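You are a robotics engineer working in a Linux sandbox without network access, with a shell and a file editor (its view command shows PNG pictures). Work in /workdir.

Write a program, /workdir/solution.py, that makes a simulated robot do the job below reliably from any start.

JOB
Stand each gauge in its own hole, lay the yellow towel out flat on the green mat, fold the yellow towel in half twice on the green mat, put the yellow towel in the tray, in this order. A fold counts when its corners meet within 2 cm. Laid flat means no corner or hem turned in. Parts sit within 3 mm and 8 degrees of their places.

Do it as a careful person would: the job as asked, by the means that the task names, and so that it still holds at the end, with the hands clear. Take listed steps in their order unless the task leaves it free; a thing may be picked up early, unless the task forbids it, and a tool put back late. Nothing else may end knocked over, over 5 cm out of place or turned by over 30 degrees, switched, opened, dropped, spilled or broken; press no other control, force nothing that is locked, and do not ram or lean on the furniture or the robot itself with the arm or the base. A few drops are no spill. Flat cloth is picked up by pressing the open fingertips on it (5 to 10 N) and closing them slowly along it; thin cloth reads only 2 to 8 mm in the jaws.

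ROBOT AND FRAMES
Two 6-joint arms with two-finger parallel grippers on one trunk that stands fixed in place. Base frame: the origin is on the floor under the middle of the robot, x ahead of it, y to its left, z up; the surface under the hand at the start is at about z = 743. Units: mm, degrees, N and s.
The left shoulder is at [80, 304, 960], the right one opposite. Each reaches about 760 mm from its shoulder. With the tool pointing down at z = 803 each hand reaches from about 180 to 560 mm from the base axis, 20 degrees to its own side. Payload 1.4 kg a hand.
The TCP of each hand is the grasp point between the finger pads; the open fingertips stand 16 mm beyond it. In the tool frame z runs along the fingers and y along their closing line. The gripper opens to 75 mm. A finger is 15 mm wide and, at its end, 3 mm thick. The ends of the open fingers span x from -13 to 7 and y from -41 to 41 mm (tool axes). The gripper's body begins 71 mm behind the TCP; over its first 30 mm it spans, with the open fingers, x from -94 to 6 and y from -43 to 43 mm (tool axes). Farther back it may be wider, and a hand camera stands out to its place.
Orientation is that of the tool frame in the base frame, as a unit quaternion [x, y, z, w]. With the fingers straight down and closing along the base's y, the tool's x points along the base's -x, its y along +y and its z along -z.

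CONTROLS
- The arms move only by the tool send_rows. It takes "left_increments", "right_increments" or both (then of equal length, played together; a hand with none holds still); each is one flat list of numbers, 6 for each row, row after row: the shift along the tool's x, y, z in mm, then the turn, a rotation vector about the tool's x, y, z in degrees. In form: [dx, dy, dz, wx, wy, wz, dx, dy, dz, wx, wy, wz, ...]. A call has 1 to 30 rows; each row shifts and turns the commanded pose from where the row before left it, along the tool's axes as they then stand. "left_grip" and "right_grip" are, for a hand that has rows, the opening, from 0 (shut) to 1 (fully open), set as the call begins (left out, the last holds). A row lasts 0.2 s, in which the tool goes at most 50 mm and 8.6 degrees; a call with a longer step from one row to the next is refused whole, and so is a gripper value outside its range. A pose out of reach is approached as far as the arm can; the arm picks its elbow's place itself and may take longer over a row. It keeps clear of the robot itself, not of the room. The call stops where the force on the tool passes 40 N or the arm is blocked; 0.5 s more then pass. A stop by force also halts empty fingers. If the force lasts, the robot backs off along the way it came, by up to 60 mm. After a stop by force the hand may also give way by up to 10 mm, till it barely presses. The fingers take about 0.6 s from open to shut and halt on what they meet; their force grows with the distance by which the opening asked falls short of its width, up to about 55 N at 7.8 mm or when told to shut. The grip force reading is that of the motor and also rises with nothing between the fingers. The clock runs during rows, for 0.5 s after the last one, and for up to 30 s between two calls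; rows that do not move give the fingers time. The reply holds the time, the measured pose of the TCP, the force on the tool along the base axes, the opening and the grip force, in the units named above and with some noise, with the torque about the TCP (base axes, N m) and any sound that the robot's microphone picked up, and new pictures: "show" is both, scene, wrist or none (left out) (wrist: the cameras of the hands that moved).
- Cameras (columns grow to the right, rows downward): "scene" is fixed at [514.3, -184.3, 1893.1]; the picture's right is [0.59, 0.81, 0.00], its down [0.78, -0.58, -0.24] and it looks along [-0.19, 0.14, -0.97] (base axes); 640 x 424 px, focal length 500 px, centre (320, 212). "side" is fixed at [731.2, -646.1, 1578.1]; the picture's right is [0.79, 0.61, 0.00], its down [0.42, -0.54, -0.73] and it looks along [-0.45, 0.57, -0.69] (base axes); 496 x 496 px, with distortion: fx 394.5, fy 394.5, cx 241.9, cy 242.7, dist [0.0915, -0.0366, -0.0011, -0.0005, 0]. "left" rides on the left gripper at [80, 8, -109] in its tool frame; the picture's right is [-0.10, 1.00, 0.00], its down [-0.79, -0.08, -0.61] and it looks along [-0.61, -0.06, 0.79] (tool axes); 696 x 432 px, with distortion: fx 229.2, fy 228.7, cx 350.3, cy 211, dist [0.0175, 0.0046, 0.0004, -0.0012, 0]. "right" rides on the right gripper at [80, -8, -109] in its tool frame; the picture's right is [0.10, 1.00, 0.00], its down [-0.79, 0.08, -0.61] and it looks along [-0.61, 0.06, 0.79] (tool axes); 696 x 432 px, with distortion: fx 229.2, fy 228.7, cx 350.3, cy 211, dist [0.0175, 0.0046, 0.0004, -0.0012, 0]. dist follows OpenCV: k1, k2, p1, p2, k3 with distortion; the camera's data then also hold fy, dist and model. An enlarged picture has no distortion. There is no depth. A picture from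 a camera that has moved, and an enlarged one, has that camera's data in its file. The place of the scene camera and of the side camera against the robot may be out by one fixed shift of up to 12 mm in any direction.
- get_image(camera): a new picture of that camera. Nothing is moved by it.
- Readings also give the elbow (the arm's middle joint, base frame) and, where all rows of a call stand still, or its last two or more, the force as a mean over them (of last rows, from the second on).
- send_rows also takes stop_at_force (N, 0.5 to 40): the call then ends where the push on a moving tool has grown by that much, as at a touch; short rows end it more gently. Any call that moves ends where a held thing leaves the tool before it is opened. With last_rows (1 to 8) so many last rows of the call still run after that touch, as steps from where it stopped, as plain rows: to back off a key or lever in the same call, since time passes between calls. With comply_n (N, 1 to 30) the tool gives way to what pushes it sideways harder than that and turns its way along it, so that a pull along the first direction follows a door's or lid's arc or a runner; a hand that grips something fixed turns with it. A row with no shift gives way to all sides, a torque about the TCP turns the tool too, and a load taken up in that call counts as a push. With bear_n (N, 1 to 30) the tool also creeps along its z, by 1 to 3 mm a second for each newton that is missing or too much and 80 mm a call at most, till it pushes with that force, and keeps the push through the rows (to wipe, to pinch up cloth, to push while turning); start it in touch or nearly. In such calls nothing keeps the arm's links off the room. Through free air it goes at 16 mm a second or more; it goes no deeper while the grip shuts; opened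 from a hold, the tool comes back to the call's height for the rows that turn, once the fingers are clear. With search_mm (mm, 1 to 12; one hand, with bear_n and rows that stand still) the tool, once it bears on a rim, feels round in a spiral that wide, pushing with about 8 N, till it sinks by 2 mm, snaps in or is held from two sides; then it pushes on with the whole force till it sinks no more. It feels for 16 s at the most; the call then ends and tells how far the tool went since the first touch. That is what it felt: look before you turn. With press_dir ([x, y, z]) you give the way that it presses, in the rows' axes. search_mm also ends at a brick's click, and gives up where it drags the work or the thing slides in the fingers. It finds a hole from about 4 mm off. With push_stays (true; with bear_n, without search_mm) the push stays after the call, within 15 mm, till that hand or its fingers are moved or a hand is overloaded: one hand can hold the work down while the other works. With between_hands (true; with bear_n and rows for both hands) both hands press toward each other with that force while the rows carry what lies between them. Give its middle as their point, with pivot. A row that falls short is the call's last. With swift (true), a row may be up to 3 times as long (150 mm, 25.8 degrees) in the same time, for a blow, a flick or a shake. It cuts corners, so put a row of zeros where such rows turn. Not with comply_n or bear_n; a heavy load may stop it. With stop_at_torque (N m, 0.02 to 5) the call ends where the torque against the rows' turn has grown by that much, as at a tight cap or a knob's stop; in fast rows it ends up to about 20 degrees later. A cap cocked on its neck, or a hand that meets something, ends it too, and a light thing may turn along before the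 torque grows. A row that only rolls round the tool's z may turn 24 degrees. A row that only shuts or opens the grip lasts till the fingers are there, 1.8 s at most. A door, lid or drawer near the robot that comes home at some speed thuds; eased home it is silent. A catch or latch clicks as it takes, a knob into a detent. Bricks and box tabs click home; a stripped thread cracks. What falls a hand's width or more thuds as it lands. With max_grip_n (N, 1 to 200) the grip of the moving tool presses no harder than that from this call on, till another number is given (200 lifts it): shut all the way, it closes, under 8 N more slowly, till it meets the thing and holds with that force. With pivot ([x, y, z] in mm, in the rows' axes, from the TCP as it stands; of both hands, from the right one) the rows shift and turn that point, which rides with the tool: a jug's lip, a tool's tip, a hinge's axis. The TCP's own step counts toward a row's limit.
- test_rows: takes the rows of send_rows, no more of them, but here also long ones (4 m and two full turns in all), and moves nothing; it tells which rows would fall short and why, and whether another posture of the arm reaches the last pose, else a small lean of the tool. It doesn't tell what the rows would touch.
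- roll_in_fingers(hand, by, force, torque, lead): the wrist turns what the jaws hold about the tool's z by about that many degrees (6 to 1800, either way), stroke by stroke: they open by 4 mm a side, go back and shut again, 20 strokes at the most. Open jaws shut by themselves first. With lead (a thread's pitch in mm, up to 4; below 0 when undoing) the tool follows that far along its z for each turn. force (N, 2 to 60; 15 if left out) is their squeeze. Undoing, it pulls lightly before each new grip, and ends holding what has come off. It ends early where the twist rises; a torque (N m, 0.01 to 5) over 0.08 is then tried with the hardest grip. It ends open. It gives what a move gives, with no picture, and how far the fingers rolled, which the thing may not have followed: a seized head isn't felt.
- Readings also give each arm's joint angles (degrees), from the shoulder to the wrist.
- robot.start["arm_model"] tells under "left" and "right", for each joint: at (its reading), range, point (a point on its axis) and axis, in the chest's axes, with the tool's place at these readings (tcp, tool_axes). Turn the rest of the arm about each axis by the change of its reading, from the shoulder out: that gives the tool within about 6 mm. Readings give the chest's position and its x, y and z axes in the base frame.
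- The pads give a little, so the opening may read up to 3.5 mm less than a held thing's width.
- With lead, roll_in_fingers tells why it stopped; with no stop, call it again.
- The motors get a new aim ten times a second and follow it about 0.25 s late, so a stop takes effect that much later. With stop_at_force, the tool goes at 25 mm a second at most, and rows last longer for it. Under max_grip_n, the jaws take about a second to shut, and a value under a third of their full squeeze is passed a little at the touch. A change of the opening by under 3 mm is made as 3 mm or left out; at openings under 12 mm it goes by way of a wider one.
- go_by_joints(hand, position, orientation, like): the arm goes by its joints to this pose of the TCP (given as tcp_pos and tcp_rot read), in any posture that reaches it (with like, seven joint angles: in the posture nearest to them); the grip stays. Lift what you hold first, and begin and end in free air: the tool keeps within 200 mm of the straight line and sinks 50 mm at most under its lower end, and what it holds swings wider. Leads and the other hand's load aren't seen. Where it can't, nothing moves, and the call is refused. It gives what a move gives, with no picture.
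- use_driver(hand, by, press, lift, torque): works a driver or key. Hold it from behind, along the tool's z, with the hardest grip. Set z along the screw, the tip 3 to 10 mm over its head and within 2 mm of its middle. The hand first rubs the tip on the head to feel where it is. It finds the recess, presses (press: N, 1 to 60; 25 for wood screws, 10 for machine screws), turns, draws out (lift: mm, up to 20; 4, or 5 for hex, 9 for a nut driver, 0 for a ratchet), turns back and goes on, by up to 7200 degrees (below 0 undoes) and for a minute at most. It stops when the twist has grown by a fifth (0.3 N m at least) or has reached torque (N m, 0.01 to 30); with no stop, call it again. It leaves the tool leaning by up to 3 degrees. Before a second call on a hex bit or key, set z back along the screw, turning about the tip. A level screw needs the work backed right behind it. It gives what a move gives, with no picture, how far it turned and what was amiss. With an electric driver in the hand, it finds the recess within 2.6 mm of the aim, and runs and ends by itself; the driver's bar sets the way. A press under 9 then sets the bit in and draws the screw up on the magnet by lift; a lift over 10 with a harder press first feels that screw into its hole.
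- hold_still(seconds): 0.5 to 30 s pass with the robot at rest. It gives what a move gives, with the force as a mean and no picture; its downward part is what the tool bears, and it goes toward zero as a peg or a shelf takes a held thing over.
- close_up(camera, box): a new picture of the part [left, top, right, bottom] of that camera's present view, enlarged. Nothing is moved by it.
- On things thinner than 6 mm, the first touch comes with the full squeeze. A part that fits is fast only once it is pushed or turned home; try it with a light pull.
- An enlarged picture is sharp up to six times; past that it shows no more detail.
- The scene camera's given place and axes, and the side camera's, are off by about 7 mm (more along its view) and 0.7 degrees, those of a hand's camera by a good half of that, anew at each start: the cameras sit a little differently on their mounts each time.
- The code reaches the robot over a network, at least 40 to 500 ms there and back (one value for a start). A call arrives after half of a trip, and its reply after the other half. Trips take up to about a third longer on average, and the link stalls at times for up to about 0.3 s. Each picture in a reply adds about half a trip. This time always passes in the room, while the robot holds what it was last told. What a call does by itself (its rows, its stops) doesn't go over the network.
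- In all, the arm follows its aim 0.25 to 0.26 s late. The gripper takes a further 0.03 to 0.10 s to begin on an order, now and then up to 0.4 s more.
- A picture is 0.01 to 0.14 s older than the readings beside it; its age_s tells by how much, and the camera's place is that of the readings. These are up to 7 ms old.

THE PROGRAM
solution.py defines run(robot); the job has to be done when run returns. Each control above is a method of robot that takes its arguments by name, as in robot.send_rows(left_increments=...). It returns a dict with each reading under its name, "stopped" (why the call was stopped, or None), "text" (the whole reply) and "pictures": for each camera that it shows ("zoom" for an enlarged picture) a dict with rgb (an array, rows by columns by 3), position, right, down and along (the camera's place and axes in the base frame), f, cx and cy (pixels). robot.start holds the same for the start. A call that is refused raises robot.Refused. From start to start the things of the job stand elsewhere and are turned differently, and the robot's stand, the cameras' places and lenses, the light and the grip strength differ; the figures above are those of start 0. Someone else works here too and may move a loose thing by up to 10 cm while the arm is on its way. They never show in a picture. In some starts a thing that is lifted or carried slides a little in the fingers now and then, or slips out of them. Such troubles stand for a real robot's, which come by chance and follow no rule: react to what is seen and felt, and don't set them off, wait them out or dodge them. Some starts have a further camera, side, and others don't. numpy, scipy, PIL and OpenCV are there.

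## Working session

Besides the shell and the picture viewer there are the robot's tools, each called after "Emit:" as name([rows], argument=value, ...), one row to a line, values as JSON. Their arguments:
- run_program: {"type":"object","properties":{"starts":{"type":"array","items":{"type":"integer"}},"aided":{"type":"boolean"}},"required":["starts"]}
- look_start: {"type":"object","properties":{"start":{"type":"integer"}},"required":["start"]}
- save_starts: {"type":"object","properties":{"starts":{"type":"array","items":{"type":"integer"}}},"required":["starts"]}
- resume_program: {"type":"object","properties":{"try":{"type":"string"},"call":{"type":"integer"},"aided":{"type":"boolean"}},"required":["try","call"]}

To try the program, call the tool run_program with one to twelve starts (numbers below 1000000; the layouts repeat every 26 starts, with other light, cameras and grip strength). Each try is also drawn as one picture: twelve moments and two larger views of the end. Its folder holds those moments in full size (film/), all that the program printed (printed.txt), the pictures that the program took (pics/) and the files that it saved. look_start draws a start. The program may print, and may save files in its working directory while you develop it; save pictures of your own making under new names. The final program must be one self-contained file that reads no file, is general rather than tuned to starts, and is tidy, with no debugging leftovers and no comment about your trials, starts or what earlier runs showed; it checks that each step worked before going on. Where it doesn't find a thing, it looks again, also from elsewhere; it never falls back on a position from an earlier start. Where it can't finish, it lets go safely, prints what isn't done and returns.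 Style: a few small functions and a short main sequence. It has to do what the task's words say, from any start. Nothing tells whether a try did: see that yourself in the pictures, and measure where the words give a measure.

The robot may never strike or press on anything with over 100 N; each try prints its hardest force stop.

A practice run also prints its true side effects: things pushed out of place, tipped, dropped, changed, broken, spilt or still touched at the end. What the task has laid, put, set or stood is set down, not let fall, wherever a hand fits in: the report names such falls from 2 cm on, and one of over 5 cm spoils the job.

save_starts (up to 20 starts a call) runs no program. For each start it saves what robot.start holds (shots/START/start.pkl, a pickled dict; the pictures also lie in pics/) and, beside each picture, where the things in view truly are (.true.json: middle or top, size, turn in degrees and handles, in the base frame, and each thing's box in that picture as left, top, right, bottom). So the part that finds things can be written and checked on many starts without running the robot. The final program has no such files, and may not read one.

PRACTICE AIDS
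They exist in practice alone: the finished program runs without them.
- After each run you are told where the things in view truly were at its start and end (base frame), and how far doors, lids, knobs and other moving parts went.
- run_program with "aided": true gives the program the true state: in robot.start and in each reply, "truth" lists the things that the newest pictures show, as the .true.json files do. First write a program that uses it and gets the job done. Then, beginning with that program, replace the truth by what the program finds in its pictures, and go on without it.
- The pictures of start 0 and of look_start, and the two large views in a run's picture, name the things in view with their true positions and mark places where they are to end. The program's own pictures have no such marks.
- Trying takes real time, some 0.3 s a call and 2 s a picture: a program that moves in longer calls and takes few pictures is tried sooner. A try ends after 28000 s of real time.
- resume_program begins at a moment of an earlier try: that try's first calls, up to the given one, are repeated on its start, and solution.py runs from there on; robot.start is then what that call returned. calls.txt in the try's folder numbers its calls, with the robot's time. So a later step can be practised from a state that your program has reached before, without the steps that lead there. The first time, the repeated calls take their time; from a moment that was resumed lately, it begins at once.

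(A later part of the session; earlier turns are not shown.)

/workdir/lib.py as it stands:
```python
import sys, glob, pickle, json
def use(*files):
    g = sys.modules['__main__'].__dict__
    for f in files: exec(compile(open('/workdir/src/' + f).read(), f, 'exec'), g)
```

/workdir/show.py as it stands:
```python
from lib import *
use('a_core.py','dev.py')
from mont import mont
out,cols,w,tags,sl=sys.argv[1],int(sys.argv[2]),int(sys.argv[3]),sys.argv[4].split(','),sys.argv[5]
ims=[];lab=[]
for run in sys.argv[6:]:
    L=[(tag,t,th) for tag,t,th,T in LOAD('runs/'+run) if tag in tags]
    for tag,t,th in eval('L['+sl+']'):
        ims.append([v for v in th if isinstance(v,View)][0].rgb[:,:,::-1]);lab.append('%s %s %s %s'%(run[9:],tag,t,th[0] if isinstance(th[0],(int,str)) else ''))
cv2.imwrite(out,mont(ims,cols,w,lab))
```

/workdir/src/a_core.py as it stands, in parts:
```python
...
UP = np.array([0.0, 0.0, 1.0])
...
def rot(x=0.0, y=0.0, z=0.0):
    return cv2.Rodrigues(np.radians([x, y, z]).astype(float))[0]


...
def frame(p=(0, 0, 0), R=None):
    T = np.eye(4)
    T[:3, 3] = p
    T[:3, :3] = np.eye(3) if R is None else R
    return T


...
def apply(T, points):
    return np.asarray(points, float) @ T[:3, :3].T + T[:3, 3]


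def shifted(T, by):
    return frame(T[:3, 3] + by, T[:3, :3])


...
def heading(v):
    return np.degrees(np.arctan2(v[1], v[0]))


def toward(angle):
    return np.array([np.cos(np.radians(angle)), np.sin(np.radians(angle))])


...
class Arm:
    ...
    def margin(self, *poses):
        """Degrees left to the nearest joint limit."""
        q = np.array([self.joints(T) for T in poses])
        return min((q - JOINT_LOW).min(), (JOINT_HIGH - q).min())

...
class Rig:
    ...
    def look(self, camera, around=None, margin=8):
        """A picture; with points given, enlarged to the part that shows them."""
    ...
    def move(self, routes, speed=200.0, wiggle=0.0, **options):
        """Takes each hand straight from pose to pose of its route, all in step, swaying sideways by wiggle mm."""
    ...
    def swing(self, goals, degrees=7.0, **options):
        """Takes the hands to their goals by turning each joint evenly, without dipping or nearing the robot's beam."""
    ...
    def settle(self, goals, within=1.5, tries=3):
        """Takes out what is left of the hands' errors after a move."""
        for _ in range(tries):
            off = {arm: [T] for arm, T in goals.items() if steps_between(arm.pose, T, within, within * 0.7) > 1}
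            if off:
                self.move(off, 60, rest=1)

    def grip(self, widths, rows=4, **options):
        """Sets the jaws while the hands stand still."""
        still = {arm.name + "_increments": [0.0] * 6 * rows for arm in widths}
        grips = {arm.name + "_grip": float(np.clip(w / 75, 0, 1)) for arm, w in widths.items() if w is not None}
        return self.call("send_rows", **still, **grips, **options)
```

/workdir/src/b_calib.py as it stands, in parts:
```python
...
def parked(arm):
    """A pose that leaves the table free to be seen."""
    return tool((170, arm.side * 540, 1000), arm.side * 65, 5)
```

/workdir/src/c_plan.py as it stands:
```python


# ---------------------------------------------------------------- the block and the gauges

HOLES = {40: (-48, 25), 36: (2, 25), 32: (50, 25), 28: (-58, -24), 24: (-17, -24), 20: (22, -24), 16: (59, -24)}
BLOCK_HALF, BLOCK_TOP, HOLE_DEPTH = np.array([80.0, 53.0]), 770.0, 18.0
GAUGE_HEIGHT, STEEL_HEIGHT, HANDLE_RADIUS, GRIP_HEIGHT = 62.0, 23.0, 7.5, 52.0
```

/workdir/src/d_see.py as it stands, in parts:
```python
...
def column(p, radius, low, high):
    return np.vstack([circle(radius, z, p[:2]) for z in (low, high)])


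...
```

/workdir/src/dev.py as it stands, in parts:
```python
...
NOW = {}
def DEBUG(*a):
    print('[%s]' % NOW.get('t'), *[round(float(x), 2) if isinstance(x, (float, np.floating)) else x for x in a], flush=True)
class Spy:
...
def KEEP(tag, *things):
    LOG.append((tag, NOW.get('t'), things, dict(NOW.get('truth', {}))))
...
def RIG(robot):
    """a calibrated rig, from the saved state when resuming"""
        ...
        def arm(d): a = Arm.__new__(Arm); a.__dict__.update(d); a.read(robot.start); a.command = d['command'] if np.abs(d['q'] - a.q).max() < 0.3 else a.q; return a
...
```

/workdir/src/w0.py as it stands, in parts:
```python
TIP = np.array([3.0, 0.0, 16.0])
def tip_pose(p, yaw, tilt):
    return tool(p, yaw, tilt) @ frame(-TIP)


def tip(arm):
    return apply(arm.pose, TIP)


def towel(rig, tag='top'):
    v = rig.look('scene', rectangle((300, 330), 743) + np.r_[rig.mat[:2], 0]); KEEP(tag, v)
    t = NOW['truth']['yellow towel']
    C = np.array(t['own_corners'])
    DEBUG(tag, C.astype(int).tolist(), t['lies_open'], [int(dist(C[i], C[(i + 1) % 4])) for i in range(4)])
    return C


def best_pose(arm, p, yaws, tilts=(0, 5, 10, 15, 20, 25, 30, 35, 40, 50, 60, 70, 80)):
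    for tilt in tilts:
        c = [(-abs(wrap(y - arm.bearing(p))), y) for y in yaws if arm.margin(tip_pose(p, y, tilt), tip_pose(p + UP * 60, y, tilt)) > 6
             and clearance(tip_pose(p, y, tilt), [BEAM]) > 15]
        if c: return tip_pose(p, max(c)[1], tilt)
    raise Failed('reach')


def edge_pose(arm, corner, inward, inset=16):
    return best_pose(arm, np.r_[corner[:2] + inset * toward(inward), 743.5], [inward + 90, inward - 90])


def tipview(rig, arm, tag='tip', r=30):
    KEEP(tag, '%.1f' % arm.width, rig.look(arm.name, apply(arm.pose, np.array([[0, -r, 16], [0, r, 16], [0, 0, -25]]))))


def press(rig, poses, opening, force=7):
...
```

View /workdir/v/a.png

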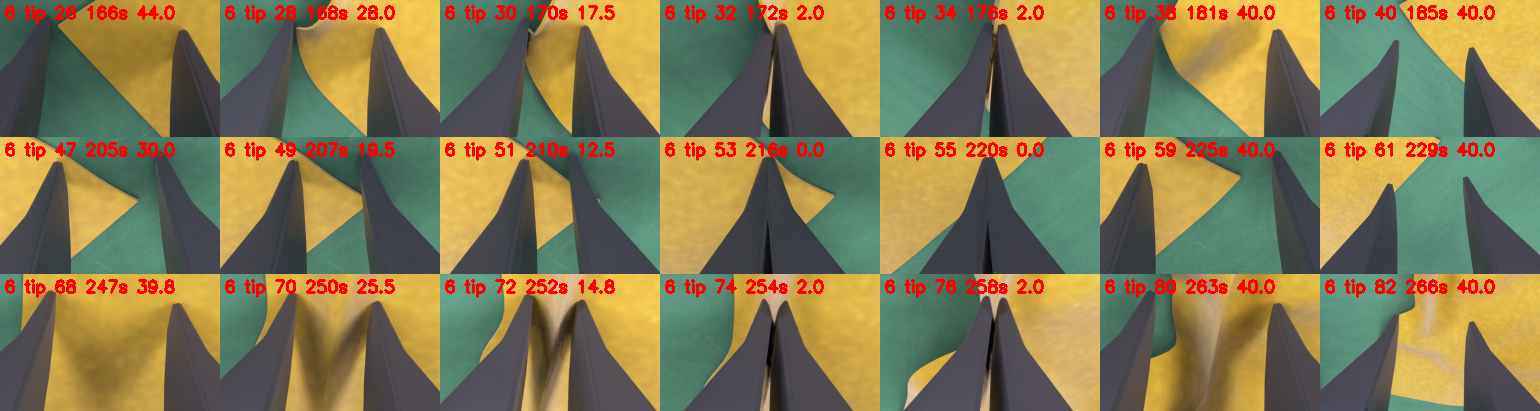

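View /workdir/v/b.png

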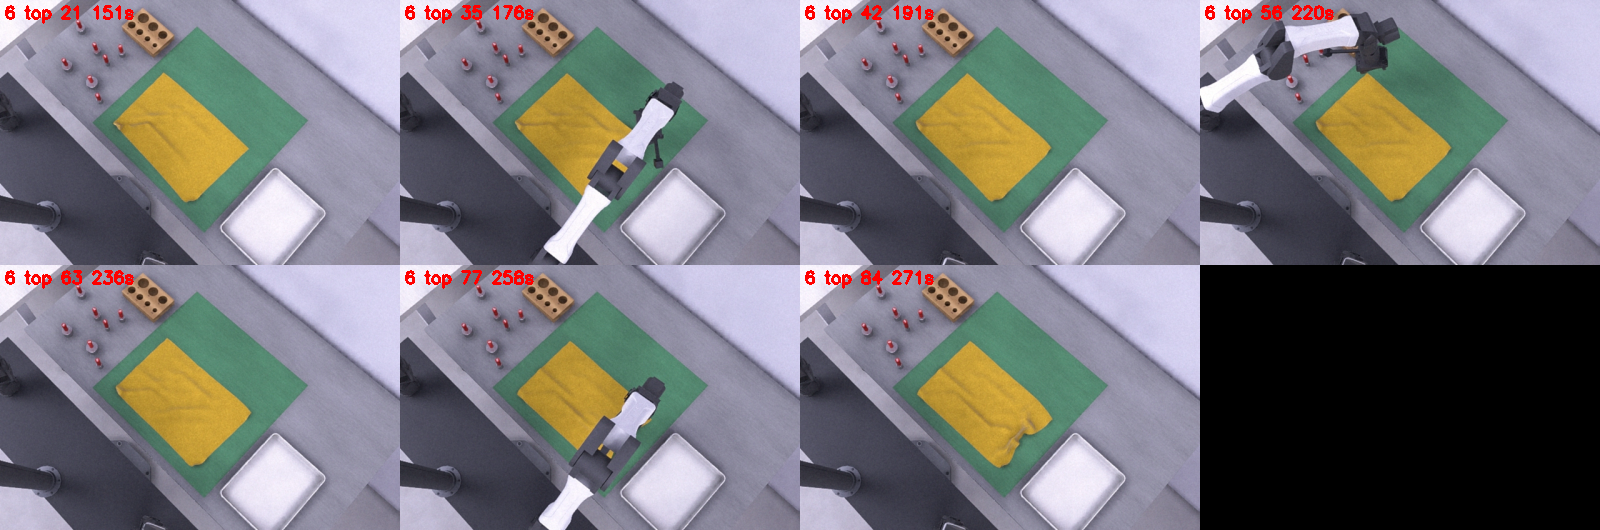

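```bash
cd /workdir; cat >> src/w0.py <<'E'


def hold(arm, p, yaw, least=0):
    poses = [tip_pose(np.array(p, float), yaw, tilt) for tilt in range(least, 95, 5)]
    return max(poses, key=lambda T: min(arm.margin(T), 6))


def rolled(T, inward, by):
    p = apply(T, TIP)
    return frame(p, rot(*(-by * np.cross(UP, np.r_[toward(inward), 0])))) @ frame(-p) @ T


def yaw_of(T):
    return heading(T[:, 1]) - 90


def pinch(rig, corners, opening=44, inset=16, roll=3, force=7):
    poses = {a: rolled(edge_pose(a, p, inward, inset), inward, roll) for a, (p, inward) in corners.items()}
    press(rig, poses, opening, force)
    for a in poses: tipview(rig, a)
    rig.grip(dict.fromkeys(poses, 0), 8, max_grip_n=45)
    for a in poses: DEBUG('shut', tip(a) - apply(poses[a], TIP), a.width); a.load = 0.0; tipview(rig, a)
    return {a: yaw_of(T) for a, T in poses.items()}


def away(rig):
    rig.move({a: [shifted(a.pose, UP * 70)] for a in rig.arms}, 100, rest=0)
    rig.swing({a: parked(a) for a in rig.arms})
E
cat > src/w1.py <<'E'


def main(robot):
    rig = RIG(robot); L, R = rig.arms
    C = towel(rig); cy = -80
    yaws = pinch(rig, {L: (C[1], -135), R: (C[2], 135)})
    at = lambda x, half, z: {a: hold(a, (x, cy + a.side * half, z), yaws[a]) for a in rig.arms}
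    def route(pts): return {a: [at(*p)[a] for p in pts] for a in rig.arms}
    rig.move(route([(500, 170, 830), (400, 172, 950), (280, 174, 1030)]), 150, rest=3)
    towel(rig)
    rig.move(route([(280 + 265 * t, 174, max(1020 - 290 * t, 760)) for t in np.linspace(0.1, 1, 10)]), 120)
    rig.settle(at(545, 174, 757))
    for a in rig.arms: tipview(rig, a)
    rig.grip(dict.fromkeys(rig.arms, 44), 3)
    for a in rig.arms: tipview(rig, a)
    away(rig); C = towel(rig)
    yaws = pinch(rig, {L: (C[1], -135), R: (C[2], 135)})
    a0 = {a: tip(a) for a in rig.arms}
    ends = {L: C[0] + [27, -27, 8], R: C[3] + [27, 27, 8]}
    rig.move({a: [hold(a, a0[a] + (ends[a] - a0[a]) * (1 - np.cos(t)) / 2 + UP * 85 * np.sin(t), yaws[a]) for t in np.linspace(0.2, np.pi, 12)] for a in rig.arms}, 100)
    rig.settle({a: hold(a, ends[a], yaws[a]) for a in rig.arms})
    towel(rig)
    for a in rig.arms: tipview(rig, a)
    rig.grip(dict.fromkeys(rig.arms, 44), 3)
    for a in rig.arms: tipview(rig, a, r=50)
    away(rig); C = towel(rig)
E
./build.sh a_core.py b_calib.py c_plan.py d_see.py dev.py y0.py w0.py w1.py
```

```text
(no output)
```

Emit:
resume_program(try="026_start6", call=74, aided=true)

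```text
start 6: the program ran to its end; ended at 244 s after 45 calls; force stops 0; side effects: none; picture: runs/027_start6/film.png
truly, at the start (base frame, mm): oak block middle [615.0, 263.0, 755.0], turned -90.0 degrees; sixteen millimetre gauge middle [431.0, 281.0, 771.0], turned 95.0 degrees; twenty millimetre gauge middle [317.0, 196.0, 771.0], turned -107.0 degrees; twenty-four millimetre gauge middle [493.0, 272.0, 771.0], turned -29.0 degrees; twenty-eight millimetre gauge middle [437.0, 342.0, 771.0], turned 105.0 degrees; thirty-two millimetre gauge middle [457.0, 448.0, 771.0], turned -61.0 degrees; thirty-six millimetre gauge middle [323.0, 372.0, 771.0], turned 26.0 degrees; forty millimetre gauge middle [342.0, 262.0, 771.0], turned -32.0 degrees; yellow towel middle [394.0, -228.0, 760.0], its own corners [[396.0, -276.0, 744.0], [481.0, -288.0, 772.0], [519.0, -178.0, 744.0], [282.0, -127.0, 744.0]], 32% lying open; green mat top [505.0, -100.0, 743.0], turned -90.0 degrees; tray top [420.0, -485.0, 744.0], turned -90.0 degrees
truly, at the end (base frame, mm): oak block middle [615.0, 263.0, 755.0], turned -90.0 degrees; sixteen millimetre gauge middle [431.0, 281.0, 771.0], turned 95.0 degrees; twenty millimetre gauge middle [317.0, 196.0, 771.0], turned -107.0 degrees; twenty-four millimetre gauge middle [493.0, 272.0, 771.0], turned -29.0 degrees; twenty-eight millimetre gauge middle [437.0, 342.0, 771.0], turned 105.0 degrees; thirty-two millimetre gauge middle [457.0, 448.0, 771.0], turned -61.0 degrees; thirty-six millimetre gauge middle [323.0, 372.0, 771.0], turned 26.0 degrees; forty millimetre gauge middle [342.0, 262.0, 771.0], turned -32.0 degrees; yellow towel middle [360.0, -79.0, 746.0], its own corners [[305.0, 114.0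, 744.0], [363.0, 110.0, 747.0], [364.0, -267.0, 755.0], [311.0, -269.0, 756.0]], 44% lying open; green mat top [505.0, -100.0, 743.0], turned -90.0 degrees; tray top [420.0, -485.0, 744.0], turned -90.0 degrees; tray middle [420.0, -485.0, 755.0], turned -90.0 degrees
[1 0s] top [[297, 93, 744], [546, 117, 744], [548, -281, 744], [283, -254, 757]] 0.96 [250, 398, 266, 347]
[5 166s] pressed [-3.7  1.4 -3.5] [ 0.3  0.9 -0.3] [10.4, -4.1, 11.7]
[5 166s] pressed [-1.1 -1.  -2.8] [-0.1  0.2  0.2] [-3.0, 0.4, 11.1]
[8 171s] shut [-7.4 -2.3 -3.8] 2.0
[9 171s] shut [-6.1  4.3 -2.9] 2.0
[12 177s] top [[250, 120, 814], [288, 88, 1032], [278, -256, 1030], [261, -247, 799]] 0.19 [223, 344, 231, 367]
[24 202s] top [[307, 117, 744], [569, 101, 744], [568, -272, 753], [307, -266, 757]] 0.98 [262, 373, 261, 383]
[25 209s] astray left [-22.4  68.6  30.2  65.9  -8.3 -20.8] [-0.3  4.5 -8.5  2.4  0.  -0. ]
[29 217s] pressed [-5.2  2.4 -3. ] [ 0.4  1.1 -0.1] [-8.8, 3.0, 10.3]
[29 217s] pressed [-2.1 -1.1 -2.4] [-0.4  0.3  0.3] [2.6, 0.7, 11.9]
[32 222s] shut [-4.6  0.  -3.2] 2.2
[33 222s] shut [-5.   2.8 -2.9] 2.0
[37 231s] top [[305, 114, 744], [342, 83, 756], [336, -238, 782], [313, -265, 757]] 0.44 [49, 322, 43, 379]
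[45 243s] top [[305, 114, 744], [363, 110, 747], [364, -267, 755], [311, -269, 756]] 0.44 [58, 377, 53, 383]
real 174 cpu 1
```

```bash
cd /workdir; python3 show.py v/a.png 8 190 tip : 027_start6; python3 show.py v/b.png 2 690 top 2::2 027_start6; tail -1 runs/027_start6/calls.txt; head -3 runs/027_start6/calls.txt; sed -n '74,77p' runs/027_start6/calls.txt
```

```text
119 243.3 s close_up
1 4.0 s send_rows
2 4.3 s get_image
3 4.8 s get_image
74 152.2 s get_image
75 152.8 s close_up
76 159.7 s send_rows
77 161.9 s send_rows
```

View /workdir/v/a.png

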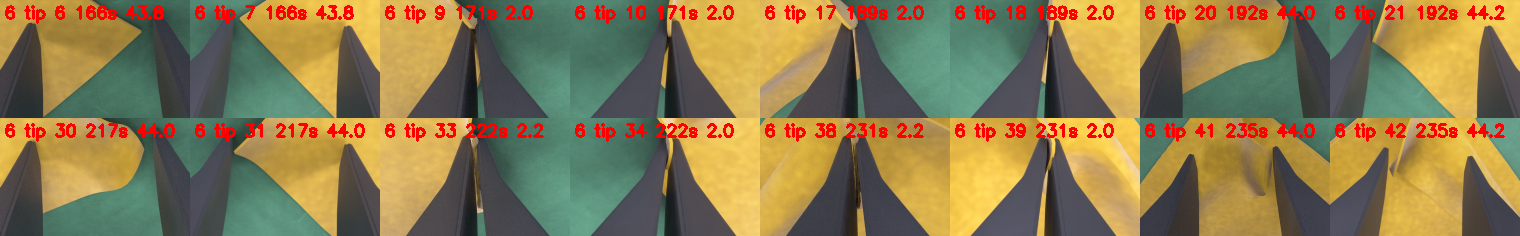

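View /workdir/v/b.png

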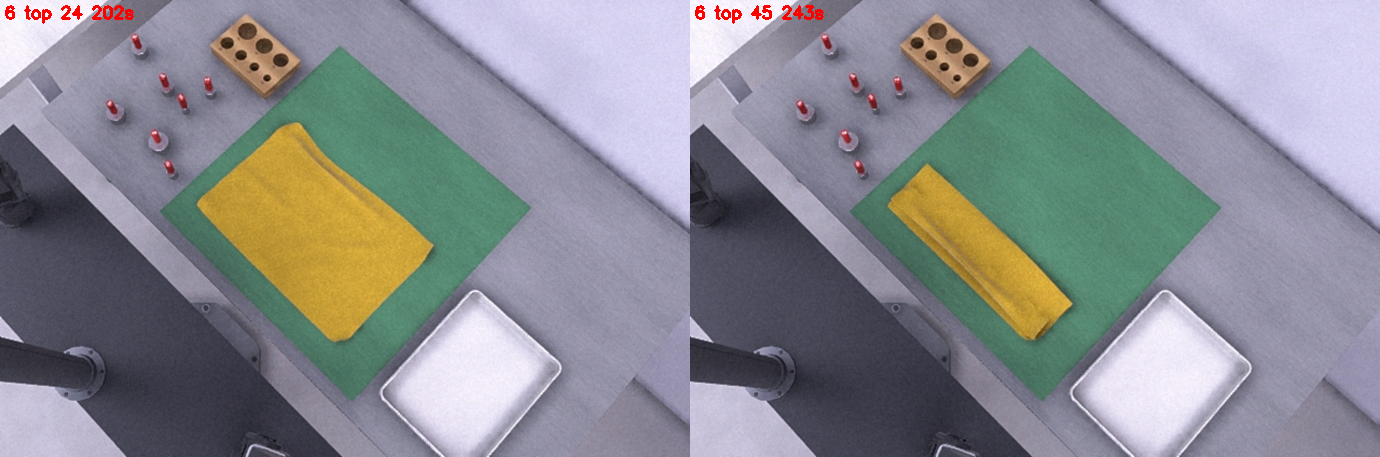

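```bash
cd /workdir; cat > src/w1.py <<'E'


def main(robot):
    rig = RIG(robot); L, R = rig.arms
    C = towel(rig)
    for a, p, yaws in ((R, C[3], (0, 90)), (R, C[2], (0, 70)), (L, C[1], (0, -70)), (L, C[0], (0, -90))):
        for yaw in yaws:
            rig.swing({a: hold(a, np.r_[p[:2] + 20 * toward(yaw), 790], yaw, 35)}, grips={a: 75})
            KEEP('tip', rig.look(a.name, column(p, 35, 743, 760)))
        rig.swing({a: parked(a)})
E
./build.sh a_core.py b_calib.py c_plan.py d_see.py dev.py y0.py w0.py w1.py
```

```text
(no output)
```

Emit:
resume_program(try="027_start6", call=98, aided=true)

```text
start 6: the program ran to its end; ended at 276 s after 25 calls; force stops 0; side effects: none; picture: runs/028_start6/film.png
truly, at the start (base frame, mm): oak block middle [615.0, 263.0, 755.0], turned -90.0 degrees; sixteen millimetre gauge middle [431.0, 281.0, 771.0], turned 95.0 degrees; twenty millimetre gauge middle [317.0, 196.0, 771.0], turned -107.0 degrees; twenty-four millimetre gauge middle [493.0, 272.0, 771.0], turned -29.0 degrees; twenty-eight millimetre gauge middle [437.0, 342.0, 771.0], turned 105.0 degrees; thirty-two millimetre gauge middle [457.0, 448.0, 771.0], turned -61.0 degrees; thirty-six millimetre gauge middle [323.0, 372.0, 771.0], turned 26.0 degrees; forty millimetre gauge middle [342.0, 262.0, 771.0], turned -32.0 degrees; yellow towel middle [394.0, -228.0, 760.0], its own corners [[396.0, -276.0, 744.0], [481.0, -288.0, 772.0], [519.0, -178.0, 744.0], [282.0, -127.0, 744.0]], 32% lying open; green mat top [505.0, -100.0, 743.0], turned -90.0 degrees; tray top [420.0, -485.0, 744.0], turned -90.0 degrees
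truly, at the end (base frame, mm): oak block middle [615.0, 263.0, 755.0], turned -90.0 degrees; sixteen millimetre gauge middle [431.0, 281.0, 771.0], turned 95.0 degrees; twenty millimetre gauge middle [317.0, 196.0, 771.0], turned -107.0 degrees; twenty-four millimetre gauge middle [493.0, 272.0, 771.0], turned -29.0 degrees; twenty-eight millimetre gauge middle [437.0, 342.0, 771.0], turned 105.0 degrees; thirty-two millimetre gauge middle [457.0, 448.0, 771.0], turned -61.0 degrees; thirty-six millimetre gauge middle [323.0, 372.0, 771.0], turned 26.0 degrees; forty millimetre gauge middle [342.0, 262.0, 771.0], turned -32.0 degrees; yellow towel middle [435.0, -81.0, 745.0], its own corners [[307.0, 117.0, 744.0], [569.0, 101.0, 744.0], [568.0, -272.0, 753.0], [307.0, -266.0, 757.0]], 98% lying open; green mat top [505.0, -100.0, 743.0], turned -90.0 degrees; tray top [420.0, -485.0, 744.0], turned -90.0 degrees; tray middle [420.0, -485.0, 755.0], turned -90.0 degrees
[1 0s] top [[307, 117, 744], [569, 101, 744], [568, -272, 753], [307, -266, 757]] 0.98 [262, 373, 261, 383]
[2 207s] astray right [ 10.2  -6.  159.8 -10.5  -5.5  -7.2] [-0.3  2.  -1.  -2.7 -1.6 -0. ]
[19 262s] astray left [-43.9   8.9 142.1  -0.3  23.5  38.6] [ 1.8  2.5 -0.1 -2.3  0.8 -1.1]
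real 68 cpu 1
```

```bash
cd /workdir; python3 show.py v/a.png 4 400 tip : 028_start6
```

```text
(no output)
```

View /workdir/v/a.png

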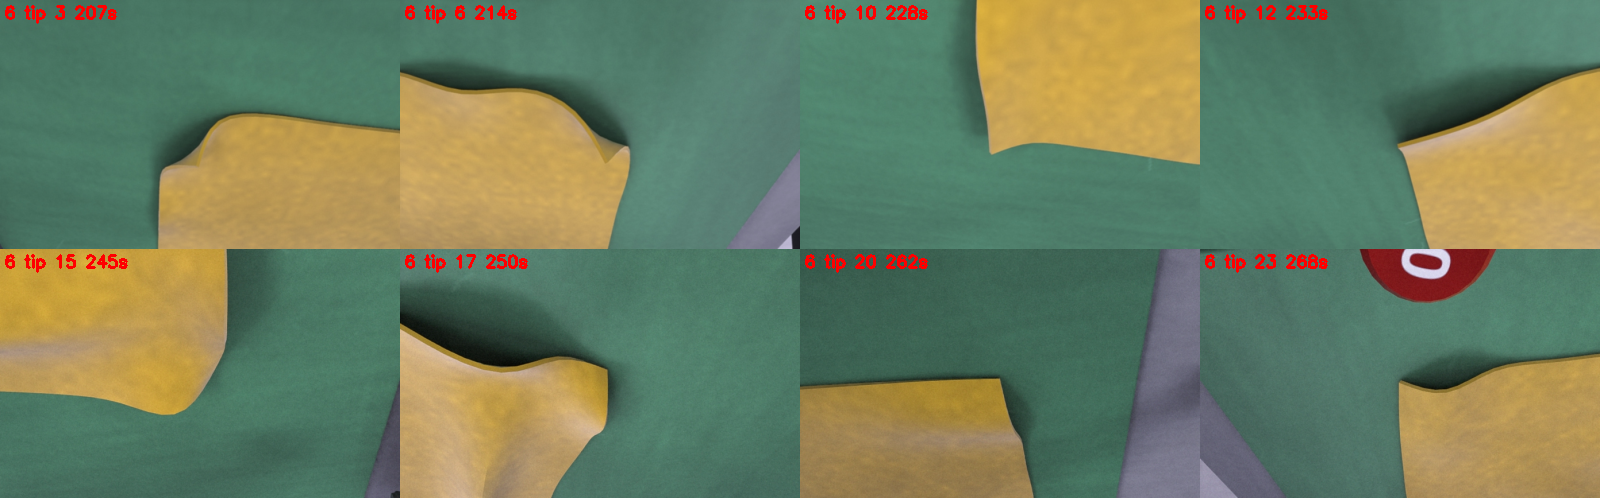

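```bash
cd /workdir; cat >> src/w0.py <<'E'


def ridge(rig, spots, opening=64, force=9):
    poses = {a: best_pose(a, np.r_[p[:2], 744], [yaw]) for a, (p, yaw) in spots.items()}
    press(rig, poses, opening, force)
    for a in poses: tipview(rig, a, r=45)
    rig.grip(dict.fromkeys(poses, 0), 8, max_grip_n=45)
    for a in poses: DEBUG('shut', tip(a) - apply(poses[a], TIP), a.width); a.load = 0.0; tipview(rig, a)
    return {a: yaw_of(T) for a, T in poses.items()}
E
cat > src/w1.py <<'E'


def main(robot):
    rig = RIG(robot); L, R = rig.arms
    C = towel(rig); mid = C.mean(0)
    yaws = ridge(rig, {L: ((C[0] + C[1]) / 2 - [0, 35, 0], -90), R: ((C[2] + C[3]) / 2 + [0, 35, 0], 90)})
    a0 = {a: tip(a) for a in rig.arms}
    def route(pts): return {a: [hold(a, (x, a0[a][1], z), yaws[a]) for x, z in pts] for a in rig.arms}
    rig.move(route([(mid[0], 800), (mid[0] - 40, 865)]), 80, rest=3)
    towel(rig)
    rig.move(route([(mid[0] - 15, 845), (mid[0] + 30, 800), (mid[0] + 70, 765), (mid[0] + 90, 756)]), 80)
    towel(rig)
    rig.grip(dict.fromkeys(rig.arms, 30), 3)
    for a in rig.arms: tipview(rig, a)
    rig.move(route([(mid[0] + 140, 752)]), 60)
    away(rig); C = towel(rig)
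    mid = np.array(NOW['truth']['yellow towel']['centre'])
    yaws = ridge(rig, {R: (mid, 0)})
    rig.move({R: [hold(R, mid + [0, 0, 80], 0), hold(R, mid + [0, 60, 195], 0)]}, 80, rest=3)
    towel(rig)
    rig.swing({L: hold(L, mid + [-60, 230, 100], -90, 60)}, grips={L: 75}); KEEP('top', rig.look('left')); rig.swing({L: parked(L)})
    rig.move({R: [hold(R, mid + [0, y, z], 0) for y, z in ((30, 170), (-30, 110), (-100, 40), (-140, 14))]}, 80)
    rig.grip({R: 30}, 3); tipview(rig, R)
    rig.move({R: [hold(R, mid + [0, -190, 12], 0)]}, 60)
    away(rig); C = towel(rig)
E
./build.sh a_core.py b_calib.py c_plan.py d_see.py dev.py y0.py w0.py w1.py
```

```text
(no output)
```

Emit:
resume_program(try="027_start6", call=98, aided=true)

```text
start 6: the program ran to its end; ended at 309 s after 44 calls; force stops 0; side effects: none; picture: runs/029_start6/film.png
truly, at the start (base frame, mm): oak block middle [615.0, 263.0, 755.0], turned -90.0 degrees; sixteen millimetre gauge middle [431.0, 281.0, 771.0], turned 95.0 degrees; twenty millimetre gauge middle [317.0, 196.0, 771.0], turned -107.0 degrees; twenty-four millimetre gauge middle [493.0, 272.0, 771.0], turned -29.0 degrees; twenty-eight millimetre gauge middle [437.0, 342.0, 771.0], turned 105.0 degrees; thirty-two millimetre gauge middle [457.0, 448.0, 771.0], turned -61.0 degrees; thirty-six millimetre gauge middle [323.0, 372.0, 771.0], turned 26.0 degrees; forty millimetre gauge middle [342.0, 262.0, 771.0], turned -32.0 degrees; yellow towel middle [394.0, -228.0, 760.0], its own corners [[396.0, -276.0, 744.0], [481.0, -288.0, 772.0], [519.0, -178.0, 744.0], [282.0, -127.0, 744.0]], 32% lying open; green mat top [505.0, -100.0, 743.0], turned -90.0 degrees; tray top [420.0, -485.0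, 744.0], turned -90.0 degrees
truly, at the end (base frame, mm): oak block middle [615.0, 263.0, 755.0], turned -90.0 degrees; sixteen millimetre gauge middle [431.0, 281.0, 771.0], turned 95.0 degrees; twenty millimetre gauge middle [317.0, 196.0, 771.0], turned -107.0 degrees; twenty-four millimetre gauge middle [493.0, 272.0, 771.0], turned -29.0 degrees; twenty-eight millimetre gauge middle [437.0, 342.0, 771.0], turned 105.0 degrees; thirty-two millimetre gauge middle [457.0, 448.0, 771.0], turned -61.0 degrees; thirty-six millimetre gauge middle [323.0, 372.0, 771.0], turned 26.0 degrees; forty millimetre gauge middle [342.0, 262.0, 771.0], turned -32.0 degrees; yellow towel middle [499.0, -147.0, 754.0], its own corners [[487.0, -31.0, 757.0], [474.0, -39.0, 747.0], [484.0, -39.0, 744.0], [446.0, -80.0, 744.0]], 25% lying open; green mat top [505.0, -100.0, 743.0], turned -90.0 degrees; tray top [420.0, -485.0, 744.0], turned -90.0 degrees; tray middle [420.0, -485.0, 755.0], turned -90.0 degrees
[1 0s] top [[307, 117, 744], [569, 101, 744], [568, -272, 753], [307, -266, 757]] 0.98 [262, 373, 261, 383]
[3 212s] astray left [-36.7  47.5  70.9  59.1   0.1 -52.9] [ 1.6  2.6 -1.2 -1.1  0.1 -0.1]
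[5 215s] astray right [ 17.2  37.1 101.3  39.6   0.3  74. ] [-0.5  0.7 -2.5  0.3 -1.1  0.4]
[8 221s] pressed [-3.6  3.4 -4.5] [ 0.6  0.6 -0.1] [0.9, -1.7, 13.9]
[8 221s] pressed [-6.   5.1 -3. ] [-1.  -0.7 -0.5] [-6.0, 2.2, 12.7]
[11 226s] shut [-7.6  4.3 -4.4] 2.0
[12 226s] shut [-1.   4.1 -3.5] 2.0
[15 231s] top [[412, 119, 767], [452, 104, 744], [408, -271, 746], [368, -258, 751]] 0.21 [48, 377, 42, 379]
[16 236s] astray left [-29.1  71.1  38.4  65.6  -4.2 -60.4] [-0.   1.3 -2.6 -0.9  0.2  0. ]
[17 236s] top [[447, 119, 760], [468, 102, 744], [419, -275, 744], [412, -256, 757]] 0.44 [31, 380, 24, 376]
[25 254s] top [[470, 125, 744], [468, 104, 744], [419, -275, 744], [411, -249, 757]] 0.48 [21, 382, 30, 378]
[29 267s] pressed [-0.1  0.  -2. ] [-0.  -0.2  0.1] [-0.8, 0.5, 11.7]
[31 272s] shut [ 0.1 -1.5 -2. ] 2.8
[34 277s] top [[514, -18, 762], [493, -29, 748], [499, -28, 749], [476, -44, 779]] 0.08 [27, 6, 41, 49]
[44 308s] top [[487, -31, 757], [474, -39, 747], [484, -39, 744], [446, -80, 744]] 0.25 [18, 10, 55, 65]
real 226 cpu 1
```

```bash
cd /workdir; python3 show.py v/a.png 9 170 tip : 029_start6; python3 show.py v/b.png 3 500 top 1: 029_start6; python3 -c "
import cv2,numpy as np
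a,b=cv2.imread('v/a.png'),cv2.imread('v/b.png'); w=min(a.shape[1],b.shape[1]); cv2.imwrite('v/a.png',np.vstack([a[:,:w],b[:,:w]]))"
```

```text
(no output)
```

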